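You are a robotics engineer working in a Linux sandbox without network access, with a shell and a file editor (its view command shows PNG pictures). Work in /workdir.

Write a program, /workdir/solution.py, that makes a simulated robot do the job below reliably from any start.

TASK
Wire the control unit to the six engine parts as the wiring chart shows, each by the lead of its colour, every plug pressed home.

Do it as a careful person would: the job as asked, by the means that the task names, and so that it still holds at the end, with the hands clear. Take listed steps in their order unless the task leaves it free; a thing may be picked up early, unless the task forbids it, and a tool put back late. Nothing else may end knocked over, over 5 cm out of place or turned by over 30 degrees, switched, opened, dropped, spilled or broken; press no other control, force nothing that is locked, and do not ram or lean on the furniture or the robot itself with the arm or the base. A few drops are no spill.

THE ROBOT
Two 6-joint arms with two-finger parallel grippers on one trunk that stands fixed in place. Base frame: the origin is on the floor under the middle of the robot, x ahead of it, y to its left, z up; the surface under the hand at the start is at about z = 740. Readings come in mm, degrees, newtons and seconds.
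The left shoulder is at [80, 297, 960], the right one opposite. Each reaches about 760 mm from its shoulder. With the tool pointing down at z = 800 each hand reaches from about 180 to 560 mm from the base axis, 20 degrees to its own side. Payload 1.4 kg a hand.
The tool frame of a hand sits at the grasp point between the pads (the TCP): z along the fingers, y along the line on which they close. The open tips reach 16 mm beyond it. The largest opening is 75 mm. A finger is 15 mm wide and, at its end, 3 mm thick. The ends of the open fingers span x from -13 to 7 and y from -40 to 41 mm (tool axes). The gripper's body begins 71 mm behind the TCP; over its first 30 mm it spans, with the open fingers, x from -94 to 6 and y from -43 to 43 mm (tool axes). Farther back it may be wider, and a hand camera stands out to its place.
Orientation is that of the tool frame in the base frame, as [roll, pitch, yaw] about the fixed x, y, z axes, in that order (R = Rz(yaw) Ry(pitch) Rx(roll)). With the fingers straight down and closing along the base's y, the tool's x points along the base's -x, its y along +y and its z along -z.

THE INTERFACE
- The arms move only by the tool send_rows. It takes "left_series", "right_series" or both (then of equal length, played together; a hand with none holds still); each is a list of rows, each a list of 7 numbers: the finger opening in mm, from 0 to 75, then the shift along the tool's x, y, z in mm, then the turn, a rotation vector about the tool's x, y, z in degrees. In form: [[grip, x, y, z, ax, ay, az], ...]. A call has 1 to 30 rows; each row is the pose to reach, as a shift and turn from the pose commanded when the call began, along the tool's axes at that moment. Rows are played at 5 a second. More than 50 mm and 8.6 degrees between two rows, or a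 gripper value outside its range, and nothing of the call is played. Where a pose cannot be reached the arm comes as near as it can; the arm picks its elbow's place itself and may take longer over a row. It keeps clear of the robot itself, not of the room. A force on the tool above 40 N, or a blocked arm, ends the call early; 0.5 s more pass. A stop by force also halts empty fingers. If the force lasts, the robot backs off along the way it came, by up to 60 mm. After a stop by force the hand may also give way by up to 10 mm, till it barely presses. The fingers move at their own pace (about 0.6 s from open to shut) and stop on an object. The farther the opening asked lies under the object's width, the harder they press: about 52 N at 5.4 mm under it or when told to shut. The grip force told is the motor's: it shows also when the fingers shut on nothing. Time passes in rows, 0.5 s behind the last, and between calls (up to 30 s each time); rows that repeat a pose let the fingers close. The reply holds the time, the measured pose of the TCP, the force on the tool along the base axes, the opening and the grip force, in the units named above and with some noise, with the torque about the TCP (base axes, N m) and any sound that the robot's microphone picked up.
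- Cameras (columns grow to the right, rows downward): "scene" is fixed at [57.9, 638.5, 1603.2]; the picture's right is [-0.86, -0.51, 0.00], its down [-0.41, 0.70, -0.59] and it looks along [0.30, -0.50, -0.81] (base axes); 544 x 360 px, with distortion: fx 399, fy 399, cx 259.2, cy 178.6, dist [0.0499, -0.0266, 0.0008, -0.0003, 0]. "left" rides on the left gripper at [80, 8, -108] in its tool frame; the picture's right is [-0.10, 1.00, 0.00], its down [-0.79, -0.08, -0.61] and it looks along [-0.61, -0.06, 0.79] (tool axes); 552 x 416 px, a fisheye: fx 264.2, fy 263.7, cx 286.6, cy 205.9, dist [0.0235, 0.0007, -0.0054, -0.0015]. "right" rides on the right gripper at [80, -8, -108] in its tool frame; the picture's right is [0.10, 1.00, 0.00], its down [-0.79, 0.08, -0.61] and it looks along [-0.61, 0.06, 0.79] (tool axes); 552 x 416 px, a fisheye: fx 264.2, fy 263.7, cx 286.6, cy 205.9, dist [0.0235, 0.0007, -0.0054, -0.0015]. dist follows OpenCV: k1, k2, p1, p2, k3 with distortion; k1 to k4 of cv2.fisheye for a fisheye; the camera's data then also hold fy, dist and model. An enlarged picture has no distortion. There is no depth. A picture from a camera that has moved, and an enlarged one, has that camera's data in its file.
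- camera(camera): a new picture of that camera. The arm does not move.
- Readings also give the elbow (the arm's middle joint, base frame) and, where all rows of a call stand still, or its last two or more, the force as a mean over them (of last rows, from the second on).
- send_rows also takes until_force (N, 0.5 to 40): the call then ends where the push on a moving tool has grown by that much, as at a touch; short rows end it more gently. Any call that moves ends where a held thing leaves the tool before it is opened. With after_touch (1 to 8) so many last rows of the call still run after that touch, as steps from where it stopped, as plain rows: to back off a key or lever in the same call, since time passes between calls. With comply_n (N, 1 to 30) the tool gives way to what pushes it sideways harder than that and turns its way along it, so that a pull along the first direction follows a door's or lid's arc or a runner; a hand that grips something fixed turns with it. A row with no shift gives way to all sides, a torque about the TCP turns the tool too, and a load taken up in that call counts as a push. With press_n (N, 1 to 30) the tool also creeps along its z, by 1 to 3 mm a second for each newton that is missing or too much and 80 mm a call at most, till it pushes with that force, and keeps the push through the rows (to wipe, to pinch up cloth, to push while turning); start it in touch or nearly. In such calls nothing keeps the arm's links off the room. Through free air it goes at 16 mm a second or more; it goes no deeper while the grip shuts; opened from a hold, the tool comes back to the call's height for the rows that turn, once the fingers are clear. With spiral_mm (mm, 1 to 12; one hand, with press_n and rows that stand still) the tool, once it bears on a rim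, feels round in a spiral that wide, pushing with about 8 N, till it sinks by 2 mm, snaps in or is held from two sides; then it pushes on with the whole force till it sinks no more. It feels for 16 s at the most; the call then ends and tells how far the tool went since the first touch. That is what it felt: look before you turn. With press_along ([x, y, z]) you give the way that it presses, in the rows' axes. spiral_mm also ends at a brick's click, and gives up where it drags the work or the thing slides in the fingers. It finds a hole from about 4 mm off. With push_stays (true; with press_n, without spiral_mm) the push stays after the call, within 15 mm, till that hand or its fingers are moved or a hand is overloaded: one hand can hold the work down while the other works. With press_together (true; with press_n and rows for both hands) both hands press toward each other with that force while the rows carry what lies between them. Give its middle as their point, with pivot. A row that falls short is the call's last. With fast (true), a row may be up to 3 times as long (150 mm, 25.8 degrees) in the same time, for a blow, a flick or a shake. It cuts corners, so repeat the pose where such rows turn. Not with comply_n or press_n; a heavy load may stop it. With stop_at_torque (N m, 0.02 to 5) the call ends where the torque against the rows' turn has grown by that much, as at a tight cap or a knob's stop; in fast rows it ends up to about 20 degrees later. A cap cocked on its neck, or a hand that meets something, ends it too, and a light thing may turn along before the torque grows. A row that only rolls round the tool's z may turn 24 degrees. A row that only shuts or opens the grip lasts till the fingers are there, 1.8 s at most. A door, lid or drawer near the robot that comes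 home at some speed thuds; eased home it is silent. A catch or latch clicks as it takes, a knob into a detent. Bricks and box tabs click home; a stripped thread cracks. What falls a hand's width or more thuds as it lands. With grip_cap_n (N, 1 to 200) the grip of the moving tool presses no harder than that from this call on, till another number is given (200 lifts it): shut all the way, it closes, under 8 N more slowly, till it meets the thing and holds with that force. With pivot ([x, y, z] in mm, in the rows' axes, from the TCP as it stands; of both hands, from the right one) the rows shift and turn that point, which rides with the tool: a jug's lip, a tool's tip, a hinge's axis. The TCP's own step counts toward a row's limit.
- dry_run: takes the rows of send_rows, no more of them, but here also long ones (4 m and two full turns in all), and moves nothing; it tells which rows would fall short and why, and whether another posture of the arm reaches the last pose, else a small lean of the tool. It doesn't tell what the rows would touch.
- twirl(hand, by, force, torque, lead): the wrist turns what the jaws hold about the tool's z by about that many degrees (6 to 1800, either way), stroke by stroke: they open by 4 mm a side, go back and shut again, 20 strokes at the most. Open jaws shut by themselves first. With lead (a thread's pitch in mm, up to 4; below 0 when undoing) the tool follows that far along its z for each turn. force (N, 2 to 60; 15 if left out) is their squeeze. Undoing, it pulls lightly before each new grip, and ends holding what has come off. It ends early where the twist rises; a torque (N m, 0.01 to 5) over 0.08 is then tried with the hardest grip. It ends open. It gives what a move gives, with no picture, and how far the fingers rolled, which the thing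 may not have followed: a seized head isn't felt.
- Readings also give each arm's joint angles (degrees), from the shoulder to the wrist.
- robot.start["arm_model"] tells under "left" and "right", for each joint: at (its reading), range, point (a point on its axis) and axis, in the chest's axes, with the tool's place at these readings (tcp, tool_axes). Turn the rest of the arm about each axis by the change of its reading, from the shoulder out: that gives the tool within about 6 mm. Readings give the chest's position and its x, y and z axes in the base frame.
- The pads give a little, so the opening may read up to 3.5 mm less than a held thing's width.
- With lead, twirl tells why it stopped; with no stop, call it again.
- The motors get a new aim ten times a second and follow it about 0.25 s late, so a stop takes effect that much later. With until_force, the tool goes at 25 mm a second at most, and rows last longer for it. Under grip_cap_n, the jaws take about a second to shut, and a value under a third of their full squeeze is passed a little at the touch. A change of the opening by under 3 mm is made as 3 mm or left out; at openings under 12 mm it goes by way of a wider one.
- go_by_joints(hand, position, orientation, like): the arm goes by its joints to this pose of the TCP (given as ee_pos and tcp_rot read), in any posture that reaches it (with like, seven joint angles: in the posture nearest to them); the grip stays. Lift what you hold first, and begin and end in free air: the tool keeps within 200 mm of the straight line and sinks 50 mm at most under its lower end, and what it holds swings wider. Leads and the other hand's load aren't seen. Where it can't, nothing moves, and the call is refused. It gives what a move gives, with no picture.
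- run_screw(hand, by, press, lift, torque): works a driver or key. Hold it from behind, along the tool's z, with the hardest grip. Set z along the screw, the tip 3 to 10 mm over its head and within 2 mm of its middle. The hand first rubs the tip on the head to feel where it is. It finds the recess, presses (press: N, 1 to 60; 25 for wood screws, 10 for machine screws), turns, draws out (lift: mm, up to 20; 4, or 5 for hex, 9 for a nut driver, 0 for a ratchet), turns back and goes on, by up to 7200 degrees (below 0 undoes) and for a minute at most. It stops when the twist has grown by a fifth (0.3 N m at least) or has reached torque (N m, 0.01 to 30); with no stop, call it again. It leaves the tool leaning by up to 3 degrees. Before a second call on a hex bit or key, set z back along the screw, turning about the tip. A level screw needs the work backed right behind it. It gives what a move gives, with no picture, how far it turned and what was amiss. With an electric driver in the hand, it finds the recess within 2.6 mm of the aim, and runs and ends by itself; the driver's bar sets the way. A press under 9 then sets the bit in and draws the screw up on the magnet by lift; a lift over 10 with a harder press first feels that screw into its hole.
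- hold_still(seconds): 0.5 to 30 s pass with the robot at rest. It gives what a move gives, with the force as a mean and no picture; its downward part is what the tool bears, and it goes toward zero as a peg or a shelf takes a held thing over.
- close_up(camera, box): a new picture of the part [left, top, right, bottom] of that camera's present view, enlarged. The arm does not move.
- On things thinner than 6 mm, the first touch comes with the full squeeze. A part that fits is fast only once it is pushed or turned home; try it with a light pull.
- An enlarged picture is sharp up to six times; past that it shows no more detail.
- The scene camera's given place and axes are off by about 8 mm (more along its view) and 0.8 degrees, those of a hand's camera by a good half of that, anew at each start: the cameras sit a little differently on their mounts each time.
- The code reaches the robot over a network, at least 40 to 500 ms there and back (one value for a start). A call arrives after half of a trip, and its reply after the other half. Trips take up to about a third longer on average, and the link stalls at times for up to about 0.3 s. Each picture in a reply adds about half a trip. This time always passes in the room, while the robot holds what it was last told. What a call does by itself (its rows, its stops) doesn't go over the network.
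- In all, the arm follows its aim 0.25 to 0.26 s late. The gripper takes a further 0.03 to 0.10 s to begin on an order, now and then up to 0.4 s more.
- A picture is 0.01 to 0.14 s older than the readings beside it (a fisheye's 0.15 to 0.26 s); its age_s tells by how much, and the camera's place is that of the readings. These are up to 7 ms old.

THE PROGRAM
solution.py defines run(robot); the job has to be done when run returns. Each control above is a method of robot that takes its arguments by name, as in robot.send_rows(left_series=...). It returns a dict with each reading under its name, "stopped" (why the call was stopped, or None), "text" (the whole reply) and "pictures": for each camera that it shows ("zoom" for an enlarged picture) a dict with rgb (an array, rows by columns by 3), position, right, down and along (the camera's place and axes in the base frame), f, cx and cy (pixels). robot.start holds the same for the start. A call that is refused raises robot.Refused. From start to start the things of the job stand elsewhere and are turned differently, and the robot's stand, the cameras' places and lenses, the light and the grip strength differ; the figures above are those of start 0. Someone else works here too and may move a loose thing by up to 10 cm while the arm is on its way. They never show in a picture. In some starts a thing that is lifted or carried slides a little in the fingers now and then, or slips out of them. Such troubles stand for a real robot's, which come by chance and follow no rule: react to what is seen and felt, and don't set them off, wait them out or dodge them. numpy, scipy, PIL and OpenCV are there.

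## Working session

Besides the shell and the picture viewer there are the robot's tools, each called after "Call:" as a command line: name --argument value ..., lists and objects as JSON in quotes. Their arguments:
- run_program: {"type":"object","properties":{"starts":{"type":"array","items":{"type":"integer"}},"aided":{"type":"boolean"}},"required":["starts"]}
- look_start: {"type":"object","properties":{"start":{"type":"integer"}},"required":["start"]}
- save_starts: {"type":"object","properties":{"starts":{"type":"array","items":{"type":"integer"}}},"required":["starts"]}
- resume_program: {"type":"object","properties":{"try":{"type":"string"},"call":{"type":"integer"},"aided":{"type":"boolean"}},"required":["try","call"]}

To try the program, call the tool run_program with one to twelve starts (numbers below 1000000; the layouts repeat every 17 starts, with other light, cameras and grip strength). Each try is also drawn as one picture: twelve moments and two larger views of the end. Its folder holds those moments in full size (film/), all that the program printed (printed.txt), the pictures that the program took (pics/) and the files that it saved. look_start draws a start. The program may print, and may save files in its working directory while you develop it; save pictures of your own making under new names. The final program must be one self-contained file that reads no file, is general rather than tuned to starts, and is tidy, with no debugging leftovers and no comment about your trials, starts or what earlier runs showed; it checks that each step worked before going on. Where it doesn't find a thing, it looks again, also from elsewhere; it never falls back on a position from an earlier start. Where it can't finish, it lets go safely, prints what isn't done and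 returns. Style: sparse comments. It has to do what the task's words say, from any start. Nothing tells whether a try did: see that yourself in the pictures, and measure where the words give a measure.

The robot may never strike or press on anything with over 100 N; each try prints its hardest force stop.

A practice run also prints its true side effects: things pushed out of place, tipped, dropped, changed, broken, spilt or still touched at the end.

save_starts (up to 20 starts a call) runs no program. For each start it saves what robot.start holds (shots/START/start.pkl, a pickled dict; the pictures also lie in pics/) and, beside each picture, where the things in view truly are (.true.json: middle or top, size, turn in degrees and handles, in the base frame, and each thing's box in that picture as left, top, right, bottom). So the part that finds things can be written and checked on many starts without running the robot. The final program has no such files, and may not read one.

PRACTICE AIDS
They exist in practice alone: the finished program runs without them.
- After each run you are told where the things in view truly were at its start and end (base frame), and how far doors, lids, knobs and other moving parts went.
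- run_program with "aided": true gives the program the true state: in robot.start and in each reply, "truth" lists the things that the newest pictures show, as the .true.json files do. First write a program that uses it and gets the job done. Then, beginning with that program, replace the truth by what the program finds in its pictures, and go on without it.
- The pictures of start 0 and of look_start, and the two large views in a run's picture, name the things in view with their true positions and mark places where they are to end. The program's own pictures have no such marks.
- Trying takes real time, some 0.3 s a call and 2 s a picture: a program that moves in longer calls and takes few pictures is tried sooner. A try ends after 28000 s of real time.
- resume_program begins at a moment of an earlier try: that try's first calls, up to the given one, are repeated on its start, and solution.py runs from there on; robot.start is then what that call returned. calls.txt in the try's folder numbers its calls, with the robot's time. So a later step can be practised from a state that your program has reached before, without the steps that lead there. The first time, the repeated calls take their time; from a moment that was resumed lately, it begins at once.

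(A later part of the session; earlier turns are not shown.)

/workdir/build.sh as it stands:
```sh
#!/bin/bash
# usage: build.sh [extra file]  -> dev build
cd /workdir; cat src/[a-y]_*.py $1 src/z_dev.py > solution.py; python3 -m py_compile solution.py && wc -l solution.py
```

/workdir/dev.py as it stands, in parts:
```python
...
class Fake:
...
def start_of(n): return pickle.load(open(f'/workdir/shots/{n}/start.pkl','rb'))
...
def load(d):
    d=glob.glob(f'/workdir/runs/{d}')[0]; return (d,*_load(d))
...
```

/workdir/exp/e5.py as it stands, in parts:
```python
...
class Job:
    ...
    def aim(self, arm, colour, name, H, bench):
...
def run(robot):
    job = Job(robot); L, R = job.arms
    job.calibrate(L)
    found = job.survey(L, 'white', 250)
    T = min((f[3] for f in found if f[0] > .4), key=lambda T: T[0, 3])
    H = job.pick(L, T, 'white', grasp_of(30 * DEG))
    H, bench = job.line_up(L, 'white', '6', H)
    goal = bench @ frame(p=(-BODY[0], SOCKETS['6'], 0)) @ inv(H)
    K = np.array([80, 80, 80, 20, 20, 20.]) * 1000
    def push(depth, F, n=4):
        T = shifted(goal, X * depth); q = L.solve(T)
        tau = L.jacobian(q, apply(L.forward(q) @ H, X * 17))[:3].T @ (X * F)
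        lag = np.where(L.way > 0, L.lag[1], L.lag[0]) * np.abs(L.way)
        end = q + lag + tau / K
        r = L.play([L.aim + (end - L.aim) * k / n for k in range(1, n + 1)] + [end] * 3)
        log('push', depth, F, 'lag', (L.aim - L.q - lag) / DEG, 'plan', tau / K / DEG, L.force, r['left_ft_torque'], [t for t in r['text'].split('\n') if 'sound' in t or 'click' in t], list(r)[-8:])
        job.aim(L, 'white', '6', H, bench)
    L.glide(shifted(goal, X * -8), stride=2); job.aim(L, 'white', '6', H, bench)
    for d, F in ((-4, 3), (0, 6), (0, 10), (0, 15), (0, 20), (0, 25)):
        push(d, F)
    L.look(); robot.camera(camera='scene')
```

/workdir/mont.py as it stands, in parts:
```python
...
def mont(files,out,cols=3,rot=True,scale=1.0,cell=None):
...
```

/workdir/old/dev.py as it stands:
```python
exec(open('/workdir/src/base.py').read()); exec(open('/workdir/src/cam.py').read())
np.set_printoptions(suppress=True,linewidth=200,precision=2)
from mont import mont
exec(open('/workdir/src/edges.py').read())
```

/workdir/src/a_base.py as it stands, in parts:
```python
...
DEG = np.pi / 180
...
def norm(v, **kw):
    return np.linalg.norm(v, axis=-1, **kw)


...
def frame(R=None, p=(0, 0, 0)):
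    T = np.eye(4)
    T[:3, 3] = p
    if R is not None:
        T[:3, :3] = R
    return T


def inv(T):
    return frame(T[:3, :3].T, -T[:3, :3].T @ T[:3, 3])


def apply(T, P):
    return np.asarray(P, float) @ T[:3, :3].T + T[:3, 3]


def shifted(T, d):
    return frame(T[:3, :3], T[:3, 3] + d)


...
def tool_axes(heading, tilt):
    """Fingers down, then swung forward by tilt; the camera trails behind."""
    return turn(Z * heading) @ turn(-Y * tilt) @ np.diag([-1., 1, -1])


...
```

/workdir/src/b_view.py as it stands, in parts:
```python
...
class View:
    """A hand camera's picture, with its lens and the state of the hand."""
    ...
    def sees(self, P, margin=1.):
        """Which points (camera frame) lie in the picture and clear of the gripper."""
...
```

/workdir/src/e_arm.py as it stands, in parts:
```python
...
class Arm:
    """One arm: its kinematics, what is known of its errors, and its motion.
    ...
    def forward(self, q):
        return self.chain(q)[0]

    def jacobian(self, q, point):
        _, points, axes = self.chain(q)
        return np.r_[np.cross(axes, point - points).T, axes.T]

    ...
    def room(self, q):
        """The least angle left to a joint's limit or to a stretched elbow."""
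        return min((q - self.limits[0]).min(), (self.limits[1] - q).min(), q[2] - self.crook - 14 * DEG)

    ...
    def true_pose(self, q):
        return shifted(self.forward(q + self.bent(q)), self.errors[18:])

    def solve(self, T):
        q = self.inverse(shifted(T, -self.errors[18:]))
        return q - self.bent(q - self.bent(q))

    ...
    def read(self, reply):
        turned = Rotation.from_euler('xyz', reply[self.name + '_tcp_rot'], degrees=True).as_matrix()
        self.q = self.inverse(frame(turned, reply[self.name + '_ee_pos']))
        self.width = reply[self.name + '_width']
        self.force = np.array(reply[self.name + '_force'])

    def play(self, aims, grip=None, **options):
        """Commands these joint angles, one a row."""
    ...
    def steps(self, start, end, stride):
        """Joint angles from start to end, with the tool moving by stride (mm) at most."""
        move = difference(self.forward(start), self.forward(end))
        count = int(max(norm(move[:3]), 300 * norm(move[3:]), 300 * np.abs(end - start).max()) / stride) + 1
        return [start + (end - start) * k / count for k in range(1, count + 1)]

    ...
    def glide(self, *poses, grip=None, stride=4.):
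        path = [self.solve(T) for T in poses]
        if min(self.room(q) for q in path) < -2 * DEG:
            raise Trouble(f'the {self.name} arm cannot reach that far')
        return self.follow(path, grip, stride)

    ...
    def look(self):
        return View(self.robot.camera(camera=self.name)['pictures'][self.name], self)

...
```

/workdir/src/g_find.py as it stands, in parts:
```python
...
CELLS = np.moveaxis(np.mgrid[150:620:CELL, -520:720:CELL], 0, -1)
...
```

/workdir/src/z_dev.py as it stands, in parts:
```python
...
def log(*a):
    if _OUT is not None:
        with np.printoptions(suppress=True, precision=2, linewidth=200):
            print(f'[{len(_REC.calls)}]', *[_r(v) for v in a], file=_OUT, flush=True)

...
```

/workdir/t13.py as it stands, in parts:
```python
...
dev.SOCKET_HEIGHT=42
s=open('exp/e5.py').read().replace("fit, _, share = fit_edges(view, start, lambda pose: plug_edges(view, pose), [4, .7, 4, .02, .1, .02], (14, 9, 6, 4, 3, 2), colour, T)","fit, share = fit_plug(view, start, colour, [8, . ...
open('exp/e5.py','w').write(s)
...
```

```bash
cd /workdir; cat runs/013_start0/out.txt | cut -c1-260; cat runs/013_start0/calls.txt | cut -c1-200; cat dev.py; cat mont.py
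```

```text
[6] sight 0.78 [ 0.13  5.83 -1.89  0.4   2.95 -0.13]
[8] sight 0.81 [-0.23  1.08 -0.76  0.45  2.76  0.26]
[10] sight 0.76 [-0.06 -0.37  0.53 -0.65  2.34 -0.52]
[12] sight 0.75 [-1.02  1.9  -0.65  0.08  1.43  0.17]
[14] blobs white ((0.98 [430. 310. 747.]) (0.97 [386. 300. 747.]) (0.68 [ 494. -156.  747.]) (0.61 [496. 292. 747.]) (0.61 [496. 392. 747.]) (0.58 [496. 448. 747.]) (0.51 [496. 548. 747.]) (0.44 [494. -78. 747.]) (0.44 [390. 462. 747.]) (0.44 [382. 496. 747.])
[15] inspect white ((0.7 1.0) (0.75 0.79)) [433.44 311.8  743.88] [ -0.04   0.37 -75.14]
[16] inspect white ((0.72 0.99) (0.78 0.53)) [387.41 300.   746.38] [ -0.01   0.   -75.61]
[17] inspect white ((-0.07 0.13) (-0.09 0.18)) [ 494.29 -155.19  749.58] [ 90.02  -1.08 -33.81]
[19] inspect white ((0.61 0.96) (0.35 0.3)) [388.33 300.72 745.05] [  0.05  -0.17 -74.91]
[21] inspect white ((0.59 0.86) (0.31 0.29)) [387.99 300.43 744.78] [ -0.02  -0.49 -75.  ]
[22] down [ 1.05 -2.47  0.27  0.27 -0.03 -0.19] [-2.59  0.12 -0.76] [ 1.8 -0.3  1.4]
[23] grip 18.9 52.1 [-0.6 -0.1  1. ]
[25] held 0.35 0.75 [ 1.67  0.11 -1.18  0.21 -0.47  0.37]
[27] sight 0.87 [-2.37 -2.48  0.71 -0.07  3.17  0.  ]
[28] held 0.62 0.82 [-0.31 -0.08  0.42  0.04  1.02 -0.67]
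[28] bench 0.89 [-0.11 -1.2   0.59 -0.05 -0.11  0.01]
[28] nose [-44.96   1.95  -0.48   0.03   1.31  -0.51] [-0.2  2.1  1.2]
[30] held 0.61 0.71 [ 2.93 -0.2  -1.47 -0.05 -1.92  0.04]
[30] bench 0.85 [ 1.05  1.63  0.27 -0.13 -0.07  0.08]
[30] nose [-23.68  -1.06  -0.32   0.07  -2.01  -0.01] [ 0.6 -0.6  0.3]
[32] held 0.64 0.73 [-1.93  0.    0.89 -0.02  0.74  0.12]
[32] bench 0.79 [ 0.61  0.61 -0.41 -0.15 -0.07  0.1 ]
[32] nose [-14.98   0.32   1.    -0.18   0.62   0.14] [-2.4  2.3  0.3]
[34] held 0.57 0.88 [ 1.41 -0.01 -0.58 -0.07 -0.35 -0.17]
[34] bench 0.76 [ 0.21  0.22  0.18 -0.1  -0.1   0.12]
[34] nose [-3.24 -0.07 -0.67  0.2  -0.34 -0.18] [-4.2  1.9  0.4]
[36] held 0.63 0.83 [ 0.6  -0.05 -0.26 -0.12 -0.27 -0.03]
[36] bench 0.71 [-0.17  0.17 -0.29 -0.15 -0.1   0.16]
[36] nose [ 1.98 -0.16  0.37 -0.08 -0.31 -0.12] [-2.4  2.  -0.6]
[37] push -4 3 lag [ 0.33 -0.48 -0.83 -1.93 -1.22 -0.06] plan [ 0.55 -0.3  -0.65 -1.74 -0.82 -0.  ] [-4.6  2.5  0.2] (0.01 -0.03 0.04) () (right_width right_gripper_force right_joint angles right_elbow left joints allow a turn about the tool's z of chest posit
[38] held 0.56 0.81 [-0.52 -0.09  0.19 -0.15  0.23 -0.02]
[38] bench 0.76 [ 0.36  0.26  0.25 -0.15 -0.11  0.14]
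[38] nose [ 3.38  1.69 -3.23 -0.11  0.89 -0.01] [-4.6  2.5  0.2]
[39] push 0 6 lag [ 0.96 -0.7  -0.69 -4.98 -2.33 -0.06] plan [ 1.11 -0.61 -1.29 -3.5  -1.63 -0.  ] [-4.9  0.   1. ] (0.03 0.01 0.02) () (right_width right_gripper_force right_joint angles right_elbow left joints allow a turn about the tool's z of chest positio
[40] held 0.61 0.81 [-2.75  0.18  1.49 -0.21  2.58 -0.12]
[40] bench 0.72 [-0.32  0.92  1.29 -0.21  0.37 -0.11]
[40] nose [ 4.72 -0.03 -0.95 -0.15  3.74 -0.31] [-4.9  0.   1. ]
[41] push 0 10 lag [ 1.47 -1.09 -1.47 -7.27 -3.82 -0.13] plan [ 1.85 -1.02 -2.15 -5.83 -2.71 -0.01] [-8.  -0.7 -1. ] (0.04 0.06 0.0) () (right_width right_gripper_force right_joint angles right_elbow left joints allow a turn about the tool's z of chest positio
[42] held 0.62 0.82 [-2.82  0.19  1.54 -0.25  2.52 -0.07]
[42] bench 0.77 [ 0.47  1.22  1.71 -0.21  0.28  0.02]
[42] nose [ 4.85 -0.06 -0.94 -0.54  3.78 -0.25] [-8.  -0.7 -1. ]
[43] push 0 15 lag [ 1.96 -1.63 -2.41 -9.87 -5.83 -0.19] plan [ 2.78 -1.53 -3.22 -8.74 -4.07 -0.01] [-9.4 -1.2 -2.5] (0.07 0.19 0.0) () (right_width right_gripper_force right_joint angles right_elbow left joints allow a turn about the tool's z of chest positio
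[44] held 0.61 0.77 [-1.13 -0.02  0.59 -0.28  1.15 -0.07]
[44] bench 0.79 [ 1.37  1.62  2.23 -0.24  0.2   0.16]
[44] nose [ 8.24 -0.35 -1.39 -1.28  2.41 -0.14] [-9.4 -1.2 -2.5]
Traceback (most recent call last):
  File "solution.py", line 1122, in run
    _run(_REC)
    ~~~~^^^^^^
  File "solution.py", line 1062, in run
    push(d, F)
    ~~~~^^^^^^
  File "solution.py", line 1057, in push
    r = L.play([L.aim + (end - L.aim) * k / n for k in range(1, n + 1)] + [end] * 3)
  File "solution.py", line 701, in play
    raise Trouble(f'the {self.name} arm stopped short: {reply["stopped"] or "out of reach"}')
<run_path>.Trouble: the left arm stopped short: stopped in row 7 (left hand): the arm was blocked; the commanded pose is now the measured one
[45] cpu 9.41
1 3.5 s send_rows
2 6.3 s send_rows
3 6.6 s camera
4 10.6 s close_up
5 13.7 s send_rows
6 14.0 s camera
7 19.1 s send_rows
8 19.5 s camera
9 24.9 s send_rows
10 25.2 s camera
11 28.7 s send_rows
12 29.0 s camera
13 31.2 s send_rows
14 31.4 s camera
15 32.0 s close_up
16 32.9 s close_up
17 33.7 s close_up
18 38.9 s send_rows
19 39.2 s close_up
20 41.6 s send_rows
21 41.9 s close_up
22 44.2 s send_rows
23 46.0 s send_rows
24 48.2 s send_rows
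25 48.5 s close_up
26 54.6 s send_rows
27 54.9 s camera
28 55.7 s close_up
29 58.3 s send_rows
30 58.6 s close_up
31 61.6 s send_rows
32 62.0 s close_up
33 63.9 s send_rows
34 64.3 s close_up
35 66.3 s send_rows
36 66.6 s close_up
37 69.2 s send_rows
38 69.5 s close_up
39 72.0 s send_rows
40 72.3 s close_up
41 74.8 s send_rows
42 75.0 s close_up
43 77.5 s send_rows
44 77.8 s close_up
45 80.8 s send_rows
import glob,pickle,json,os,sys,time
for _f in sorted(glob.glob('/workdir/src/[a-y]_*.py')): exec(compile(open(_f).read(),_f,'exec'))
np.set_printoptions(suppress=True,linewidth=200,precision=2)
from mont import mont
class Fake:
    def __init__(s,start): s.start=start
def start_of(n): return pickle.load(open(f'/workdir/shots/{n}/start.pkl','rb'))
def draw(view,pts,col=(255,0,255),im=None,r=18):
    if im is None: im=np.clip(view.rgb[...,::-1],0,255).astype(np.uint8).copy()
    for u in view.project(pts):
        if np.abs(u).max()<3000: cv2.circle(im,(int(u[0]*16),int(u[1]*16)),r,col,-1,cv2.LINE_AA,4)
    return im
def eul(T): return Rotation.from_matrix(T[:3,:3]).as_euler('xyz',degrees=True)
def label(im,t):
    im=im[::-1,::-1].copy(); cv2.putText(im,str(t),(4,18),0,.6,(0,255,255),2); return im
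def log(*a): print(*[round(float(v), 2) if isinstance(v, (float, np.floating)) else v for v in a])
_z=open('/workdir/src/z_dev.py').read(); exec(_z[_z.index('def _load'):_z.index('class Recorder')]); exec(_z[_z.index('def _r('):_z.index('def log')])
def log(*a): print(*[_r(v) for v in a])
def load(d):
    d=glob.glob(f'/workdir/runs/{d}')[0]; return (d,*_load(d))
def picture(d,i,calls):
    (k,p),=calls[i][2]['pictures'].items(); p=dict(p); p['rgb']=cv2.imread(p['file'])[...,::-1].copy(); return k,p
class Replay:
    class Refused(Exception): pass
    class End(BaseException): pass
    def __init__(s,d,stop=None): s.d,s.start,s.calls=load(d); s.i=0; s.stop=stop or len(s.calls)
    def __getattr__(s,name):
        def call(**kw):
            if s.i>=s.stop or s.calls[s.i][0]!=name: raise s.End(f'{s.i} {name}')
            r=dict(s.calls[s.i][2])
            if r.get('pictures') and name in('camera','close_up'): k,p=picture(s.d,s.i,s.calls); r['pictures']={k:p}
            s.i+=1
            if 'refused' in r: raise s.Refused(r['refused'])
            return r
        return call

def views(d):
    d,start,calls=load(d); rb=Fake(start); arms={h:Arm(rb,h) for h in('left','right')}
    def gen():
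        for i,(n,kw,r) in enumerate(calls):
            if n in('camera','close_up'): yield i,View(picture(d,i,calls)[1],arms[kw['camera']])
            elif 'left_width' in r:
                for a in arms.values(): a.read(r)
    return arms,gen()
def truth(s):
    out={}
    for c in('left','right','scene'):
        j=json.load(open(f'/workdir/shots/{s}/pics/000_{c}.true.json'))
        for t in (j if isinstance(j,list) else j['things']):
            if 'plug' in t['name']: out[(t['name'].split()[0],*np.round(t['centre'][:2]))]=t
    return [(k[0],np.array(t['centre']),t) for k,t in out.items()]
def moves(d):
    """yield arm, list of row aims, q before, q after, reply, kw (assumes no resync)"""
    d,start,calls=load(d); rb=Fake(start); arms={h:Arm(rb,h) for h in('left','right')}
    for i,(n,kw,r) in enumerate(calls):
        if n!='send_rows' or 'refused' in r: continue
        for h,a in arms.items():
            q0=a.q.copy(); a.read(r)
            if h+'_series' in kw:
                S=a.forward(a.aim); aims=[a.aim]+[a.inverse(nudged(S,np.array(row[1:])*(1,1,1,DEG,DEG,DEG))) for row in kw[h+'_series']]; a.aim=aims[-1]
                yield i,a,aims,q0,a.q.copy(),r,kw
def replay(d,stop,extra=None,hook=None):
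    """runs the program on a recorded try up to a call; returns nothing, use hooks"""
    g=globals()
    if extra: exec(compile(open(extra).read(),extra,'exec'),g)
    if hook: hook(g)
    rb=Replay(d,stop); g['RB']=rb
    try: g['run'](rb)
    except Replay.End as e: pass
def show_fit(view,T,edges,colour,reach=4,crop=None,scale=1):
    im=np.clip(view.rgb[...,::-1],0,255).astype(np.uint8)
    im=cv2.resize(im,None,fx=scale,fy=scale,interpolation=cv2.INTER_CUBIC)
    if len(edges):
      uv,n,steps,st=edge_profiles(view,T,edges,reach,colour)
      for u,nn,s in zip(uv,n,st):
        u=(u+.5)*scale-.5
        cv2.circle(im,(int(u[0]*16),int(u[1]*16)),22,(0,255,0) if s.max()>.02 and abs(steps[s.argmax()])<1.5 else (0,0,255),-1,cv2.LINE_AA,4)
    if crop is not None:
        c=((view.project(apply(T,edges[:,:3]).mean(0))+.5)*scale).astype(int); im=np.pad(im,((crop,crop),(crop,crop),(0,0)))[c[1]:c[1]+2*crop,c[0]:c[0]+2*crop]
    return im
import cv2,numpy as np,sys
def mont(files,out,cols=3,rot=True,scale=1.0,cell=None):
    ims=[]
    for f in files:
        im=cv2.imread(f) if isinstance(f,str) else f
        if rot and not (isinstance(f,str) and 'scene' in f): im=im[::-1,::-1].copy()
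        if scale!=1: im=cv2.resize(im,None,fx=scale,fy=scale,interpolation=cv2.INTER_AREA if scale<1 else cv2.INTER_CUBIC)
        if isinstance(f,str): cv2.putText(im,f.split('/')[-1][:-4],(3,14),0,0.5,(0,255,255),1)
        ims.append(im)
    H=max(i.shape[0] for i in ims); W=max(i.shape[1] for i in ims)
    rows=(len(ims)+cols-1)//cols
    o=np.zeros((H*rows,W*cols,3),np.uint8)
    for k,i in enumerate(ims): o[k//cols*H:k//cols*H+i.shape[0],k%cols*W:k%cols*W+i.shape[1]]=i
    cv2.imwrite(out,o)
if __name__=='__main__':
    import glob
    d=sys.argv[1]; cols=int(sys.argv[2]); sc=float(sys.argv[3])
    fs=[f for n in sys.argv[4:] for f in sorted(glob.glob(f'{d}/pics/{int(n):03d}_*.png'))]
    mont(fs,'v/m.png',cols,scale=sc)
```

View /workdir/start0/pics/000_scene.png

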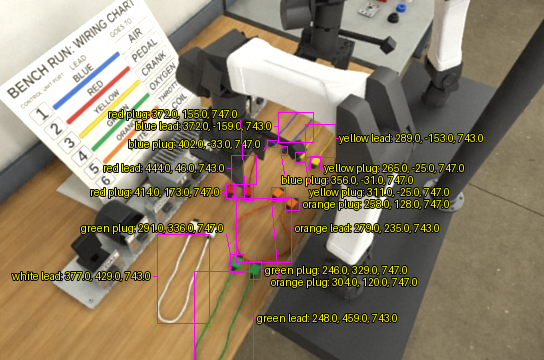

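```bash
cd /workdir; python3 - <<'E'
s=open('exp/e5.py').read()
i=s.index("    K = np.array([80")
open('exp/head5.py','w').write(s[:i]+"    L.glide(shifted(goal, X * -8), stride=2); job.aim(L, 'white', '6', H, bench)\n")
E
cat > exp/t6.py <<'E'
    def press(n, rows=10, **kw):
        d = L.forward(L.aim)[:3, :3].T @ X
        r = robot.send_rows(left_series=[[0, 0, 0, 0, 0, 0, 0]] * rows, press_n=n, press_along=[float(v) for v in d], **kw)
        q0 = L.q; L.read(r); log('press', n, kw, (L.q - q0) / DEG, L.force); log(r['text'])
        job.aim(L, 'white', '6', H, bench)
    press(15, 15)
    press(25, 20)
    press(25, 20, spiral_mm=3)
    L.look()
E
cat exp/head5.py exp/t6.py > exp/e6.py; ./build.sh exp/e6.py; echo "013_start0 36" > resume.txt
```

```text
1124 solution.py
```

Call:
resume_program --try "runs/013_start0" --call 36

```text
start 0: the program ran to its end; ended at 104 s after 7 calls; force stops 0; side effects: ec white lead a is still touched; picture: runs/014_start0/film.png
truly, at the start (base frame, mm): blue lead middle [372.0, -159.0, 743.0]; blue plug middle [356.0, -31.0, 747.0], turned -3.0 degrees; blue plug middle [402.0, -33.0, 747.0], turned -3.0 degrees; red lead middle [444.0, 46.0, 743.0]; red plug middle [372.0, 155.0, 747.0], turned 23.0 degrees; red plug middle [414.0, 173.0, 747.0], turned 23.0 degrees; yellow lead middle [289.0, -153.0, 743.0]; yellow plug middle [265.0, -25.0, 747.0], turned 0.0 degrees; yellow plug middle [311.0, -25.0, 747.0], turned 0.0 degrees; green lead middle [248.0, 459.0, 743.0]; green plug middle [246.0, 329.0, 747.0], turned -171.0 degrees; green plug middle [291.0, 336.0, 747.0], turned -171.0 degrees; orange lead middle [279.0, 235.0, 743.0]; orange plug middle [258.0, 128.0, 747.0], turned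 170.0 degrees; orange plug middle [304.0, 120.0, 747.0], turned 170.0 degrees; white lead middle [377.0, 429.0, 743.0]
truly, at the end (base frame, mm): blue lead middle [372.0, -159.0, 743.0]; blue plug middle [356.0, -31.0, 747.0], turned -3.0 degrees; blue plug middle [402.0, -33.0, 747.0], turned -3.0 degrees; red lead middle [444.0, 46.0, 743.0]; red plug middle [372.0, 155.0, 747.0], turned 23.0 degrees; red plug middle [414.0, 173.0, 747.0], turned 23.0 degrees; yellow lead middle [289.0, -153.0, 743.0]; yellow plug middle [265.0, -25.0, 747.0], turned 0.0 degrees; yellow plug middle [311.0, -25.0, 747.0], turned 0.0 degrees; green lead middle [248.0, 459.0, 743.0]; green plug middle [246.0, 329.0, 747.0], turned -171.0 degrees; green plug middle [291.0, 336.0, 747.0], turned -171.0 degrees; orange lead middle [278.0, 236.0, 743.0]; orange plug middle [256.0, 128.0, 747.0], turned 172.0 degrees; orange plug middle [304.0, 120.0, 747.0], turned 170.0 degrees; white lead middle [354.0, 148.0, 764.0]
```

```bash
cd /workdir; sed -n '/^\[37\]/,$p' runs/014_start0/out.txt | cut -c1-330 | grep -v "^right\|^chest"; cat runs/014_start0/calls.txt | tail -8; ls runs/014_start0/pics | tail; python3 mont.py runs/014_start0 2 0.8 $(ls runs/014_start0/pics/*.png | tail -4 | sed 's/.*\/\([0-9]*\)_.*/\1/' | sed 's/^0*//')
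```

```text
[37] press 15 {} [  2.92  11.41 -20.54  18.83   5.08   4.56] [-13.4   3.2   3.1]
[37] time_s: 79.1
left_ee_pos: [476.8, 47.2, 789.5]
left_tcp_rot: [176.0, 17.6, 175.2]
left_force: [-13.4, 3.2, 3.1]
left_mean force: [-11.41, 4.05, 1.99]
left_ft_torque: [-0.08, -0.22, -0.09]
left_width: 18.9
left_gripper_force: 52.3
left_joint angles: [32.9, 53.0, 0.0, 70.7, 42.5, 101.8, 27.3]
left_elbow: [254.2, 175.0, 1119.1]
left joints allow a turn about the tool's z of: [150.0, -90.0]
[38] held 0.59 0.72 [-0.51 -0.16  0.15 -0.2   0.34 -0.06]
[38] bench 0.59 [ 0.45  0.66  1.   -0.14  0.17  0.04]
[38] nose [ 12.39   3.91 -17.48   3.12  11.1   -3.08] [-13.4   3.2   3.1]
[39] press 25 {} [  1.72  25.13 -50.76  41.11   5.25   2.35] [-20.8  -0.7   9.8]
[39] time_s: 84.5
left_ee_pos: [472.8, 50.7, 799.3]
left_tcp_rot: [173.4, 1.2, 173.6]
left_force: [-20.8, -0.7, 9.8]
left_mean force: [-25.71, 5.64, 8.27]
left_ft_torque: [-0.19, -1.02, 0.06]
left_width: 18.9
left_gripper_force: 52.2
left_joint angles: [31.2, 77.6, 0.0, 21.0, 83.1, 96.5, 25.0]
left_elbow: [298.0, 155.9, 1016.9]
left joints allow a turn about the tool's z of: [0.0, -90.0]
[40] held 0.4 0.83 [-0.96 -0.08  0.3  -0.04  0.77  0.19]
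[40] bench 0.46 [ 2.53  1.07  1.63  0.04 -0.11 -0.11]
[40] nose [  0.16   7.97 -16.1    7.13  27.58  -4.12] [-20.8  -0.7   9.8]
[41] press 25 {'spiral_mm': 3} [-0.16 -6.57 12.43 -4.88  0.45  0.15] [-2.3  0.9 -0.2]
[41] time_s: 102.7
left_ee_pos: [462.2, 54.1, 803.6]
left_tcp_rot: [173.4, 0.1, 173.3]
left_force: [-2.3, 0.9, -0.2]
left_mean force: [-16.77, -0.75, 6.77]
left_ft_torque: [0.01, 0.09, -0.02]
left_width: 18.9
left_gripper_force: 51.9
left_joint angles: [31.3, 71.4, 0.0, 32.6, 78.6, 96.1, 24.8]
left_elbow: [291.0, 159.0, 1044.1]
left joints allow a turn about the tool's z of: [150.0, -90.0]
the left tool went since the first touch: [-4.8, 4.5, 2.2]
stops so far: 1
stopped in row 20 (left hand): the arm was blocked (hand on something outside); the commanded pose is now the measured one
[42] held 0.35 0.78 [-1.09 -0.11  0.35 -0.07  0.95  0.31]
[42] bench 0.6 [-2.06  1.08 -0.66 -0.11 -0.01  0.07]
[42] nose [-6.56 11.33 -9.86  7.3  28.82 -4.33] [-2.3  0.9 -0.2]
[43] cpu 9.12
36 66.6 s close_up
37 79.1 s send_rows
38 79.4 s close_up
39 84.5 s send_rows
40 84.8 s close_up
41 102.7 s send_rows
42 103.0 s close_up
43 103.5 s camera
046_zoom.json
046_zoom.png
050_zoom.json
050_zoom.png
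053_zoom.json
053_zoom.png
056_zoom.json
056_zoom.png
057_left.json
057_left.png
```

View /workdir/v/m.png

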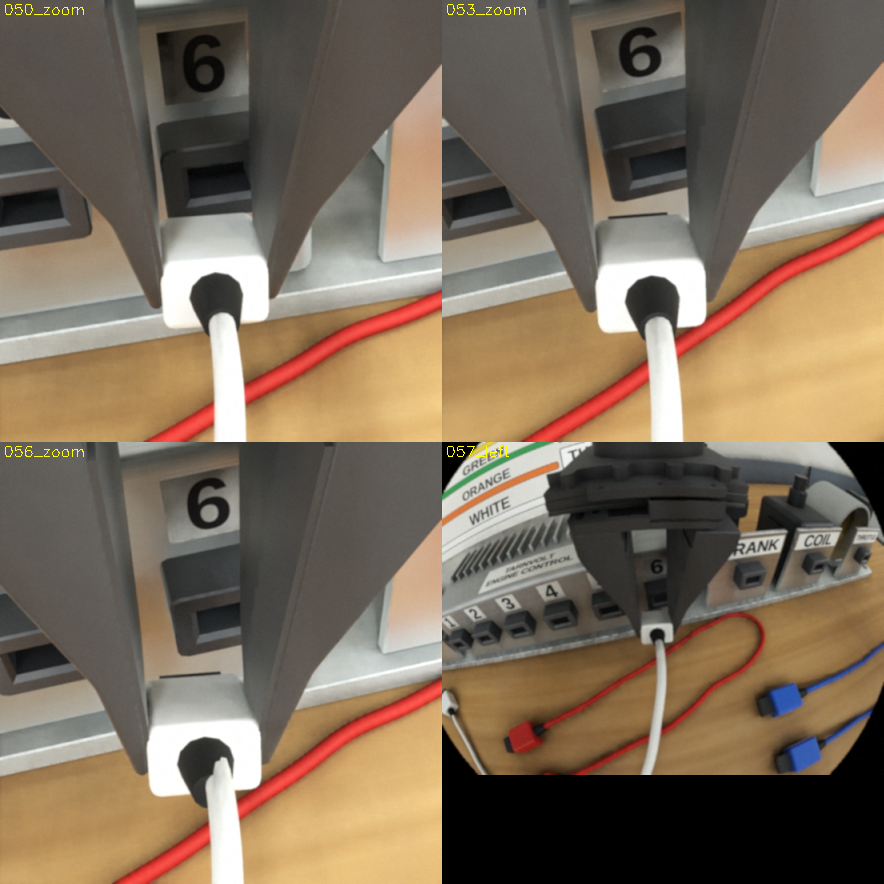

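```bash
cd /workdir; cat > exp/t7.py <<'E'
    K = np.array([80, 80, 80, 10, 10, 10.]) * 1000
    def push(F, n=4, rest=2):
        q = L.q.copy()
        tau = L.jacobian(q, apply(L.forward(q) @ H, X * 20))[:3].T @ (X * F)
        end = q + tau / K
        aims = L.steps(L.aim, end, 12) + [end] * rest
        try:
            r = L.play(aims)
            log(r['text'].split('right_ee_pos')[0][-300:], r['text'].split('chest axes')[1])
        except Trouble as e:
            log(e, _REC.calls[-1][2]['text'].split('chest axes')[1])
        log('push', F, 'moved', (L.q - q) / DEG, L.true_pose(L.q)[:3, 3] - L.true_pose(q)[:3, 3], 'plan', tau / K / DEG, L.force)
        job.aim(L, 'white', '6', H, bench)
    for F in (3, 6, 10, 15, 20, 25):
        push(F)
    L.look()
E
cat exp/head5.py exp/t7.py > exp/e6.py; ./build.sh exp/e6.py; echo "013_start0 36" > resume.txt
cat > last.sh <<'E'
#!/bin/bash
# last.sh N cols scale : montage of the last N pictures of the newest run
cd /workdir; d=$(ls -dt runs/* | head -1); python3 mont.py $d ${2:-3} ${3:-0.7} $(ls $d/pics/*.png | grep -v "/000_" | sort -V | tail -$1 | sed 's/.*\/\([0-9]*\)_.*/\1/' | sed 's/^0*//')
E
chmod +x last.sh
```

```text
1131 solution.py
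```

Call:
resume_program --try "runs/013_start0" --call 36

```text
start 0: the program ran to its end; ended at 96 s after 13 calls; force stops 0; side effects: ec white lead a is still touched; picture: runs/015_start0/film.png
truly, at the start (base frame, mm): blue lead middle [372.0, -159.0, 743.0]; blue plug middle [356.0, -31.0, 747.0], turned -3.0 degrees; blue plug middle [402.0, -33.0, 747.0], turned -3.0 degrees; red lead middle [444.0, 46.0, 743.0]; red plug middle [372.0, 155.0, 747.0], turned 23.0 degrees; red plug middle [414.0, 173.0, 747.0], turned 23.0 degrees; yellow lead middle [289.0, -153.0, 743.0]; yellow plug middle [265.0, -25.0, 747.0], turned 0.0 degrees; yellow plug middle [311.0, -25.0, 747.0], turned 0.0 degrees; green lead middle [248.0, 459.0, 743.0]; green plug middle [246.0, 329.0, 747.0], turned -171.0 degrees; green plug middle [291.0, 336.0, 747.0], turned -171.0 degrees; orange lead middle [279.0, 235.0, 743.0]; orange plug middle [258.0, 128.0, 747.0], turned 170.0 degrees; orange plug middle [304.0, 120.0, 747.0], turned 170.0 degrees; white lead middle [377.0, 429.0, 743.0]
truly, at the end (base frame, mm): blue lead middle [372.0, -159.0, 743.0]; blue plug middle [356.0, -31.0, 747.0], turned -3.0 degrees; blue plug middle [402.0, -33.0, 747.0], turned -3.0 degrees; red lead middle [444.0, 46.0, 743.0]; red plug middle [372.0, 155.0, 747.0], turned 23.0 degrees; red plug middle [414.0, 173.0, 747.0], turned 23.0 degrees; yellow lead middle [289.0, -153.0, 743.0]; yellow plug middle [265.0, -25.0, 747.0], turned 0.0 degrees; yellow plug middle [311.0, -25.0, 747.0], turned 0.0 degrees; green lead middle [248.0, 459.0, 743.0]; green plug middle [246.0, 329.0, 747.0], turned -171.0 degrees; green plug middle [291.0, 336.0, 747.0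], turned -171.0 degrees; orange lead middle [277.0, 237.0, 743.0]; orange plug middle [249.0, 131.0, 747.0], turned 171.0 degrees; orange plug middle [304.0, 120.0, 747.0], turned 170.0 degrees; white lead middle [357.0, 143.0, 757.0]
```

```bash
cd /workdir; d=$(ls -dt runs/* | head -1); sed -n '/^\[37\]/,$p' $d/out.txt | cut -c1-230 | grep -v "^right\|^chest\|^left_[egwj]\|held\|^left_tcp\|^$"; ./last.sh 7 4 0.6
```

```text
[37] s: [464.8, 42.1, 801.6]
left_force: [-2.2, -0.2, 0.1]
left_mean force: [-2.17, -0.92, 0.2]
left_ft_torque: [0.0, 0.07, -0.03]
 : [[1.0, 0.0, 0.0001], [0.0, 1.0, 0.0], [-0.0001, 0.0, 1.0]]
[37] push 3 moved [ 0.16  0.03 -0.37 -0.03 -0.18 -0.02] [2.9  0.21 1.7 ] plan [ 0.55 -0.3  -0.65 -3.47 -1.65 -0.  ] [-2.2 -0.2  0.1]
[38] bench 0.71 [-0.92  0.64  0.94 -0.16  0.28 -0.13]
[38] nose [ 6.52 -0.25  0.79 -0.11 -1.12  0.36] [-2.2 -0.2  0.1]
[39]  [466.0, 42.2, 801.8]
left_force: [-6.4, 0.7, 0.2]
left_mean force: [-7.38, 0.71, 0.42]
left_ft_torque: [-0.07, -0.07, -0.04]
 : [[1.0, 0.0, 0.0002], [0.0, 1.0, 0.0], [-0.0002, 0.0, 1.0]]
[39] push 6 moved [ 0.06  0.05 -0.07 -0.17 -0.08  0.1 ] [1.2  0.11 0.2 ] plan [ 1.11 -0.6  -1.29 -6.93 -3.28 -0.01] [-6.4  0.7  0.2]
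[40] bench 0.7 [ 0.11  0.8   1.51 -0.19  0.28 -0.05]
[40] nose [ 6.71 -0.28  0.57 -0.11 -1.32  0.37] [-6.4  0.7  0.2]
[41] 67.2, 42.5, 802.2]
left_force: [-10.4, 1.3, -0.4]
left_mean force: [-12.15, 1.58, -0.36]
left_ft_torque: [-0.06, -0.01, 0.03]
 : [[1.0, 0.0, 0.0002], [0.0, 1.0, 0.0], [-0.0002, 0.0, 1.0]]
[41] push 10 moved [ 0.05 -0.04  0.05 -0.27 -0.18  0.03] [1.19 0.31 0.4 ] plan [  1.85  -1.    -2.15 -11.55  -5.44  -0.02] [-10.4   1.3  -0.4]
[42] bench 0.76 [ 1.35  1.12  2.05 -0.25  0.22  0.12]
[42] nose [ 6.78 -0.24  0.55 -0.12 -1.62  0.51] [-10.4   1.3  -0.4]
[43] the left arm stopped short: stopped in row 6 (left hand): the arm was blocked; the commanded pose is now the measured one : [[1.0, 0.0, 0.0], [0.0, 1.0, 0.0], [0.0, 0.0, 1.0]]
stops so far: 1
stopped in row 6 (left hand): the arm was blocked; the commanded pose is now the measured one
[43] push 15 moved [0.01 0.02 0.15 2.28 1.31 0.07] [-10.32   2.84  -3.84] plan [  2.77  -1.49  -3.22 -17.3   -8.1   -0.03] [-1.  0.  0.]
[44] bench 0.64 [-3.49 -0.38 -1.83  0.08 -0.03  0.03]
[44] nose [-1.95  3.92 -0.02  0.26  2.19 -0.16] [-1.  0.  0.]
[45] the left arm stopped short: stopped in row 17 (left hand): the arm was blocked; the commanded pose is now the measured one : [[1.0, 0.0, -0.0001], [0.0, 1.0, 0.0], [0.0001, 0.0, 1.0]]
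stops so far: 2
stopped in row 17 (left hand): the arm was blocked; the commanded pose is now the measured one
[45] push 20 moved [ 0.48  0.02  0.89 -4.29 -0.05  0.28] [11.9  -3.1   0.23] plan [  3.65  -2.05  -4.35 -23.48 -11.18  -0.01] [-0.8  0.4 -2.5]
[46] bench 0.7 [ 0.04  0.36  0.31 -0.14 -0.1   0.14]
[46] nose [ 7.2  -0.21 -0.52 -1.45 -0.72  0.08] [-0.8  0.4 -2.5]
[47] the left arm stopped short: stopped in row 20 (left hand): the arm was blocked; the commanded pose is now the measured one : [[1.0, 0.0001, -0.0001], [-0.0001, 1.0, 0.0], [0.0001, 0.0, 1.0]]
heard: snap
stops so far: 3
stopped in row 20 (left hand): the arm was blocked; the commanded pose is now the measured one
[47] push 25 moved [ 0.55 -0.07  0.67 -2.09  0.63  0.55] [ 5.16  0.35 -0.42] plan [  4.62  -2.56  -5.45 -28.93 -13.51  -0.02] [-1.7  1.1 -3.5]
[48] bench 0.61 [-0.31  0.58  0.4  -0.11 -0.03  0.06]
[48] nose [14.96 -0.42 -1.16 -2.54 -2.31 -0.01] [-1.7  1.1 -3.5]
[49] cpu 8.42
```

View /workdir/v/m.png

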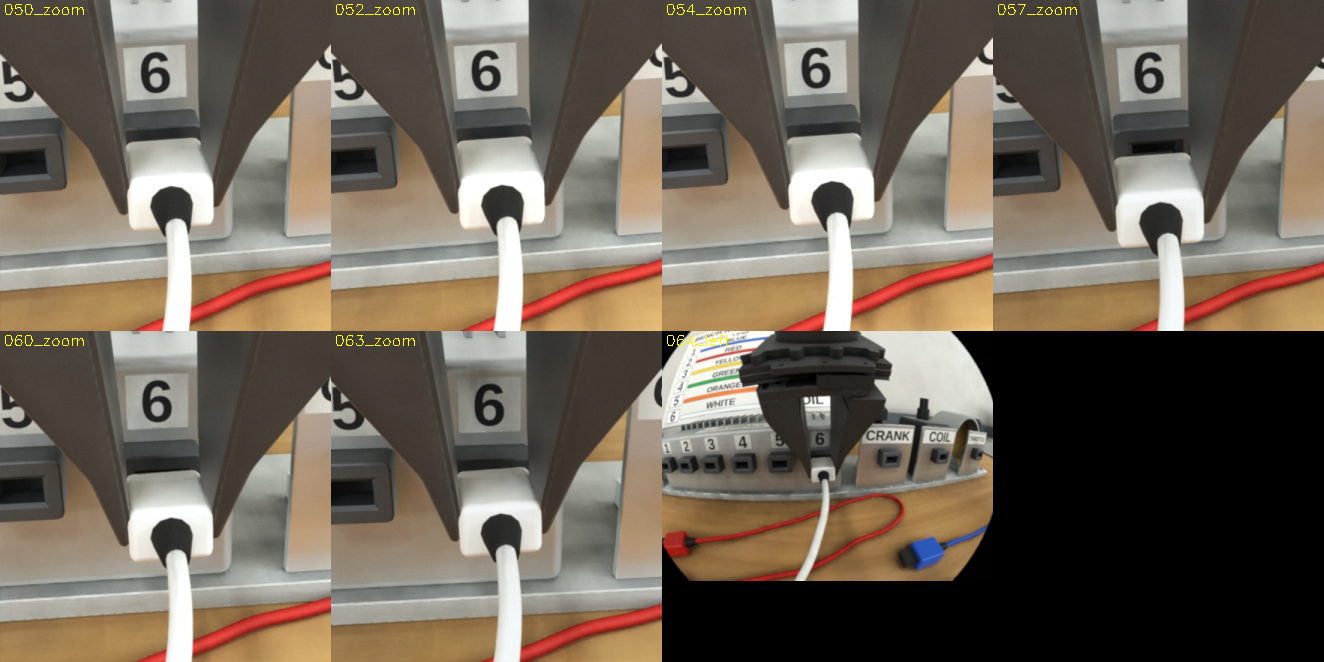

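View /workdir/runs/015_start0/film.png

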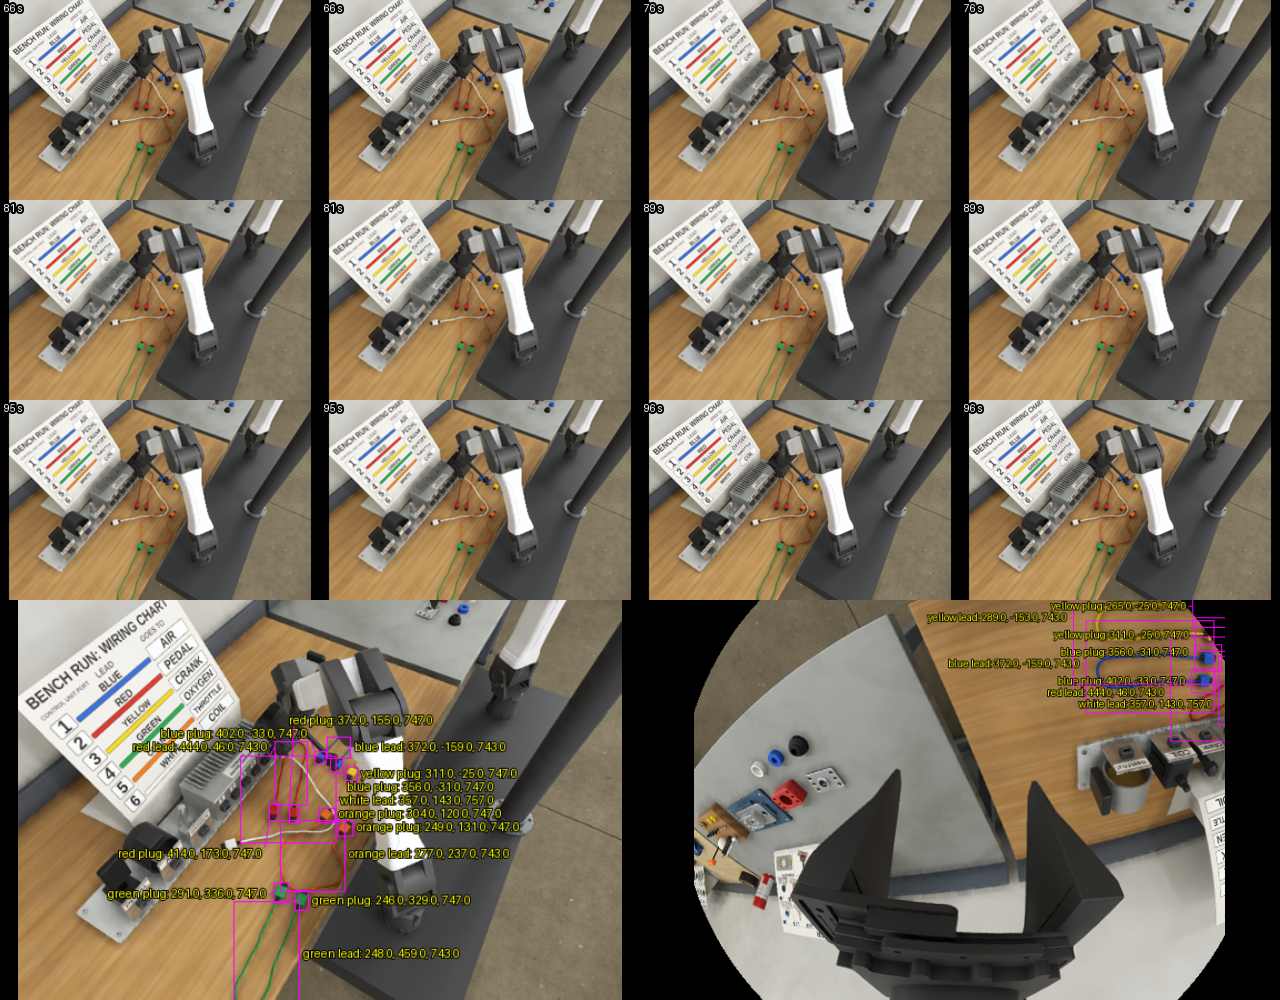

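```bash
cd /workdir; python3 - <<'E'
from dev import *
d,s,c=load('015_start0')
r=c[46][2]; print({k:v for k,v in r.items() if k not in('text',) and not k.startswith('right')})
a=Arm(Fake(s),'left'); print(a.limits/DEG, a.reach, a.link, a.upper,a.fore,a.offset,a.base,a.crook/DEG)
E
ls runs/015_start0/film
```

```text
{'stopped': 'stopped in row 20 (left hand): the arm was blocked; the commanded pose is now the measured one', 'time_s': 95.0, 'left_ee_pos': [474.0, 42.5, 798.0], 'left_tcp_rot': [-178.2, 30.5, -179.5], 'left_force': [-1.7, 1.1, -3.5], 'left_mean force': [-21.52, -0.83, -3.84], 'left_ft_torque': [0.0, 0.21, -0.01], 'left_width': 18.9, 'left_gripper_force': 52.6, 'left_joint angles': [34.5, 41.6, 0.0, 92.7, 19.0, 105.4, 30.9], 'left_elbow': [221.1, 189.0, 1157.9], "left joints allow a turn about the tool's z of": [150.0, -80.0], 'chest position': [0.1, -0.1, 959.7], 'chest axes': [[1.0, 0.0001, -0.0001], [-0.0001, 1.0, 0.0], [0.0001, 0.0, 1.0]], 'heard': 'snap', 'stops so far': 3, 'stopped in row 20 (left hand)': 'the arm was blocked; the commanded pose is now the measured one', 'pictures': {}}
[[-173.  -88.    2.  -88.  -88. -118.]
 [ 148.  118.  175.   88.   88.  118.]] [ 44.06  -0.   166.29] 73.98963275446442 263.9948105550563 252.2599651153547 19.991248085099645 [ 59.9 299.9 959.7] 13.751002876837441
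00_66s.png
01_66s.png
02_76s.png
03_76s.png
04_81s.png
05_81s.png
06_89s.png
07_89s.png
08_95s.png
09_95s.png
10_96s.png
11_96s.png
```

```bash
cd /workdir; cat > t14.py <<'E'
from dev import *
ims=[]
for s in (0,1,2,3,5,8,11,16):
    st=start_of(s); p=st['pictures']['scene']
    xs,ys=np.mgrid[100:700:2.,-700:900:2.]
    P=np.dstack([xs,ys,np.full(xs.shape,740.)])-p['position']
    C=P@np.array([p['right'],p['down'],p['along']]).T
    uv=cv2.projectPoints(C.reshape(-1,3),np.zeros(3),np.zeros(3),np.array([[p['f'],0,p['cx']],[0,p.get('fy',p['f']),p['cy']],[0,0,1.]]),np.array(p['dist']))[0].reshape(*xs.shape,2)
    im=cv2.remap(p['rgb'][...,::-1].copy(),uv.astype(np.float32),None,cv2.INTER_LINEAR)[::-1,::-1].copy()
    for x in (200,300): im[int((700-x)/2),::4]=(255,0,255)
    im[::4,450]=(255,0,255)
    ims.append(im)
mont(ims,'v/m.png',2,rot=False)
E
python3 t14.py
```

```text
(no output)
```

View /workdir/v/m.png

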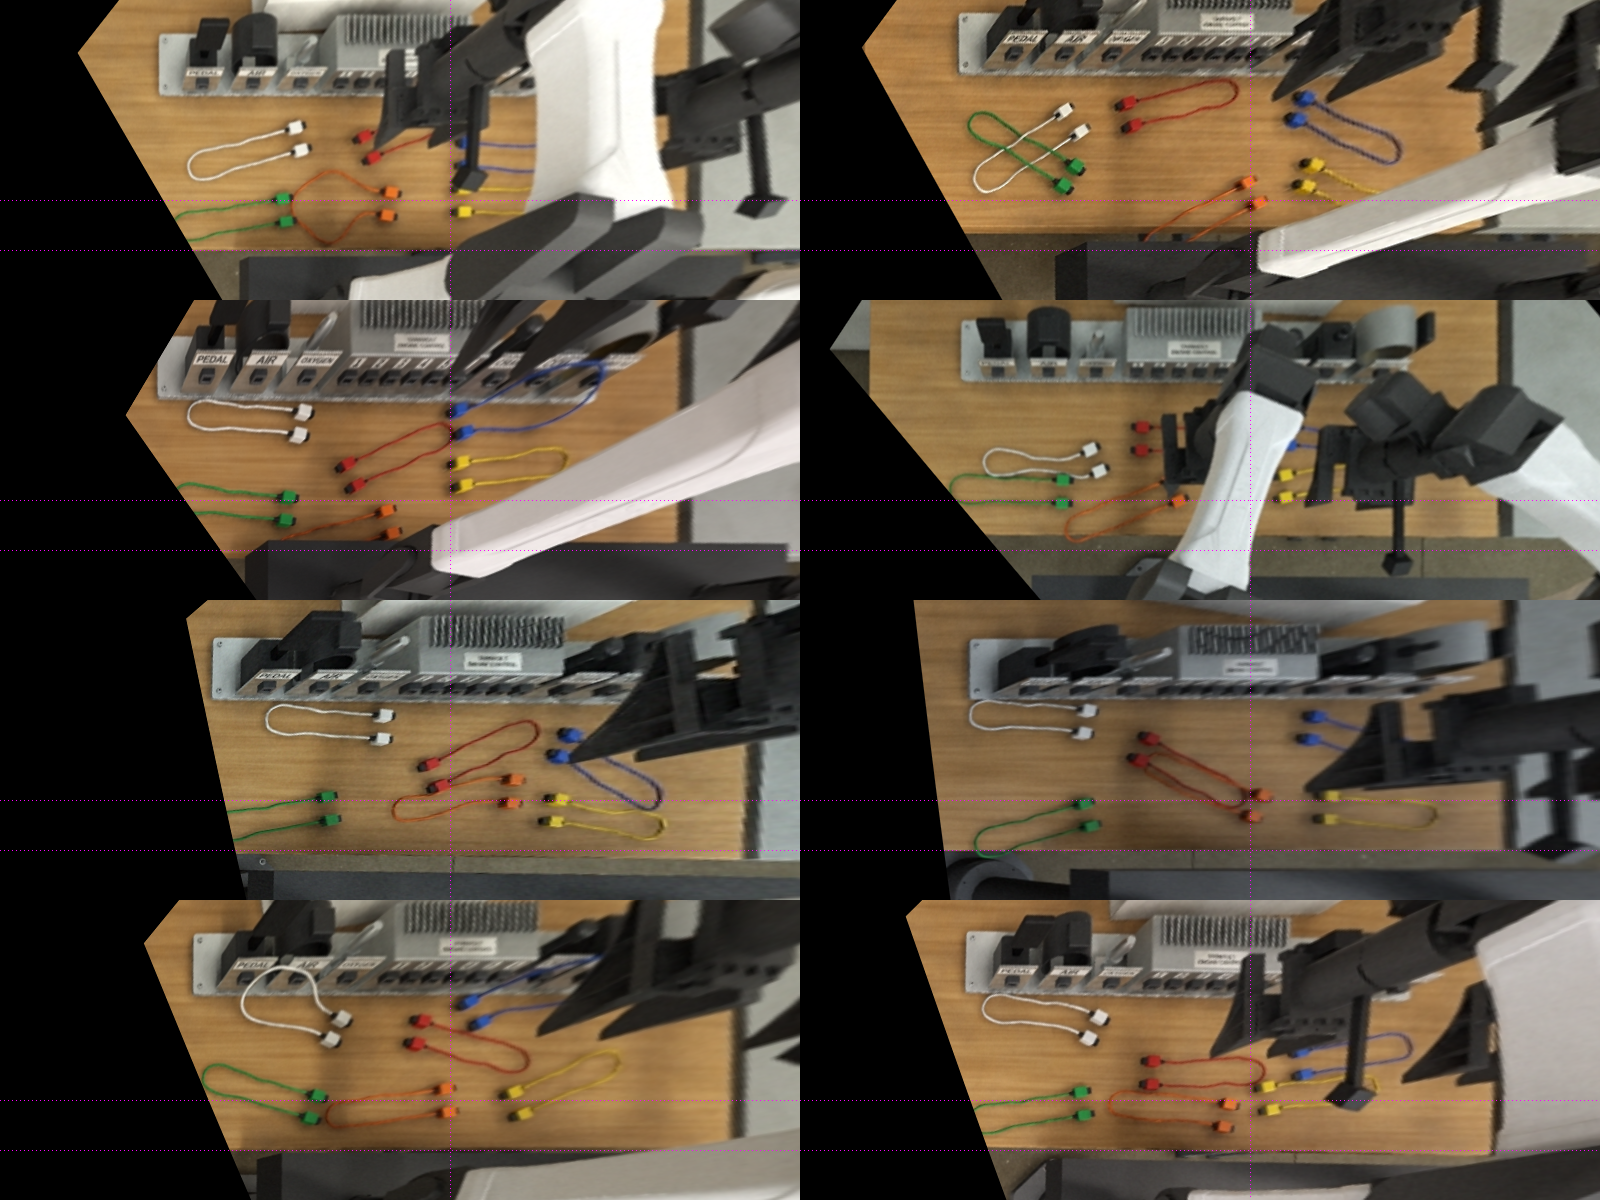

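```bash
cd /workdir; cat > t15.py <<'E'
from dev import *
st=start_of(0); rb=Fake(st); a=Arm(rb,'left'); a.width=75
v=View(st['pictures']['left'],a)
ims=[]
for (x,y,z,h,t) in [(300,250,985,0,14),(380,250,960,0,0),(430,250,930,0,-10),(450,250,930,0,-25),(350,120,960,-80,0),(350,100,930,-80,-15),(350,0,930,-90,0),(350,450,930,80,0),(420,100,930,-20,-15),(400,400,960,20,-10),(330,20,900,-90,15),(340,100,1000,-90,0)]:
    T=frame(tool_axes(h*DEG,t*DEG),(x,y,z)); q=a.solve(T); cam=T@a.mount
    P=np.dstack([CELLS,np.full(CELLS.shape[:2],747.)])[::2,::2]; I=apply(inv(cam),P)
    seen=v.sees(I,4.); el=np.degrees(np.arcsin((cam[2,3]-747)/norm(I)))
    im=np.dstack([seen*np.clip(255-(norm(I)-250)*.5,0,255),seen*el*2.8,seen*0]).astype(np.uint8)[::-1,::-1].copy()
    for xx in (200,500): im[int((620-xx)/4),::2]=(0,0,255)
    im[::2,180]=(0,0,255)
    cv2.putText(im,f'{x},{y},{z},{h},{t} r{a.room(q)/DEG:.0f}',(2,12),0,.4,(0,255,255),1); ims.append(im)
mont(ims,'v/m.png',3,rot=False,scale=1.4)
E
python3 t15.py
```

```text
(no output)
```

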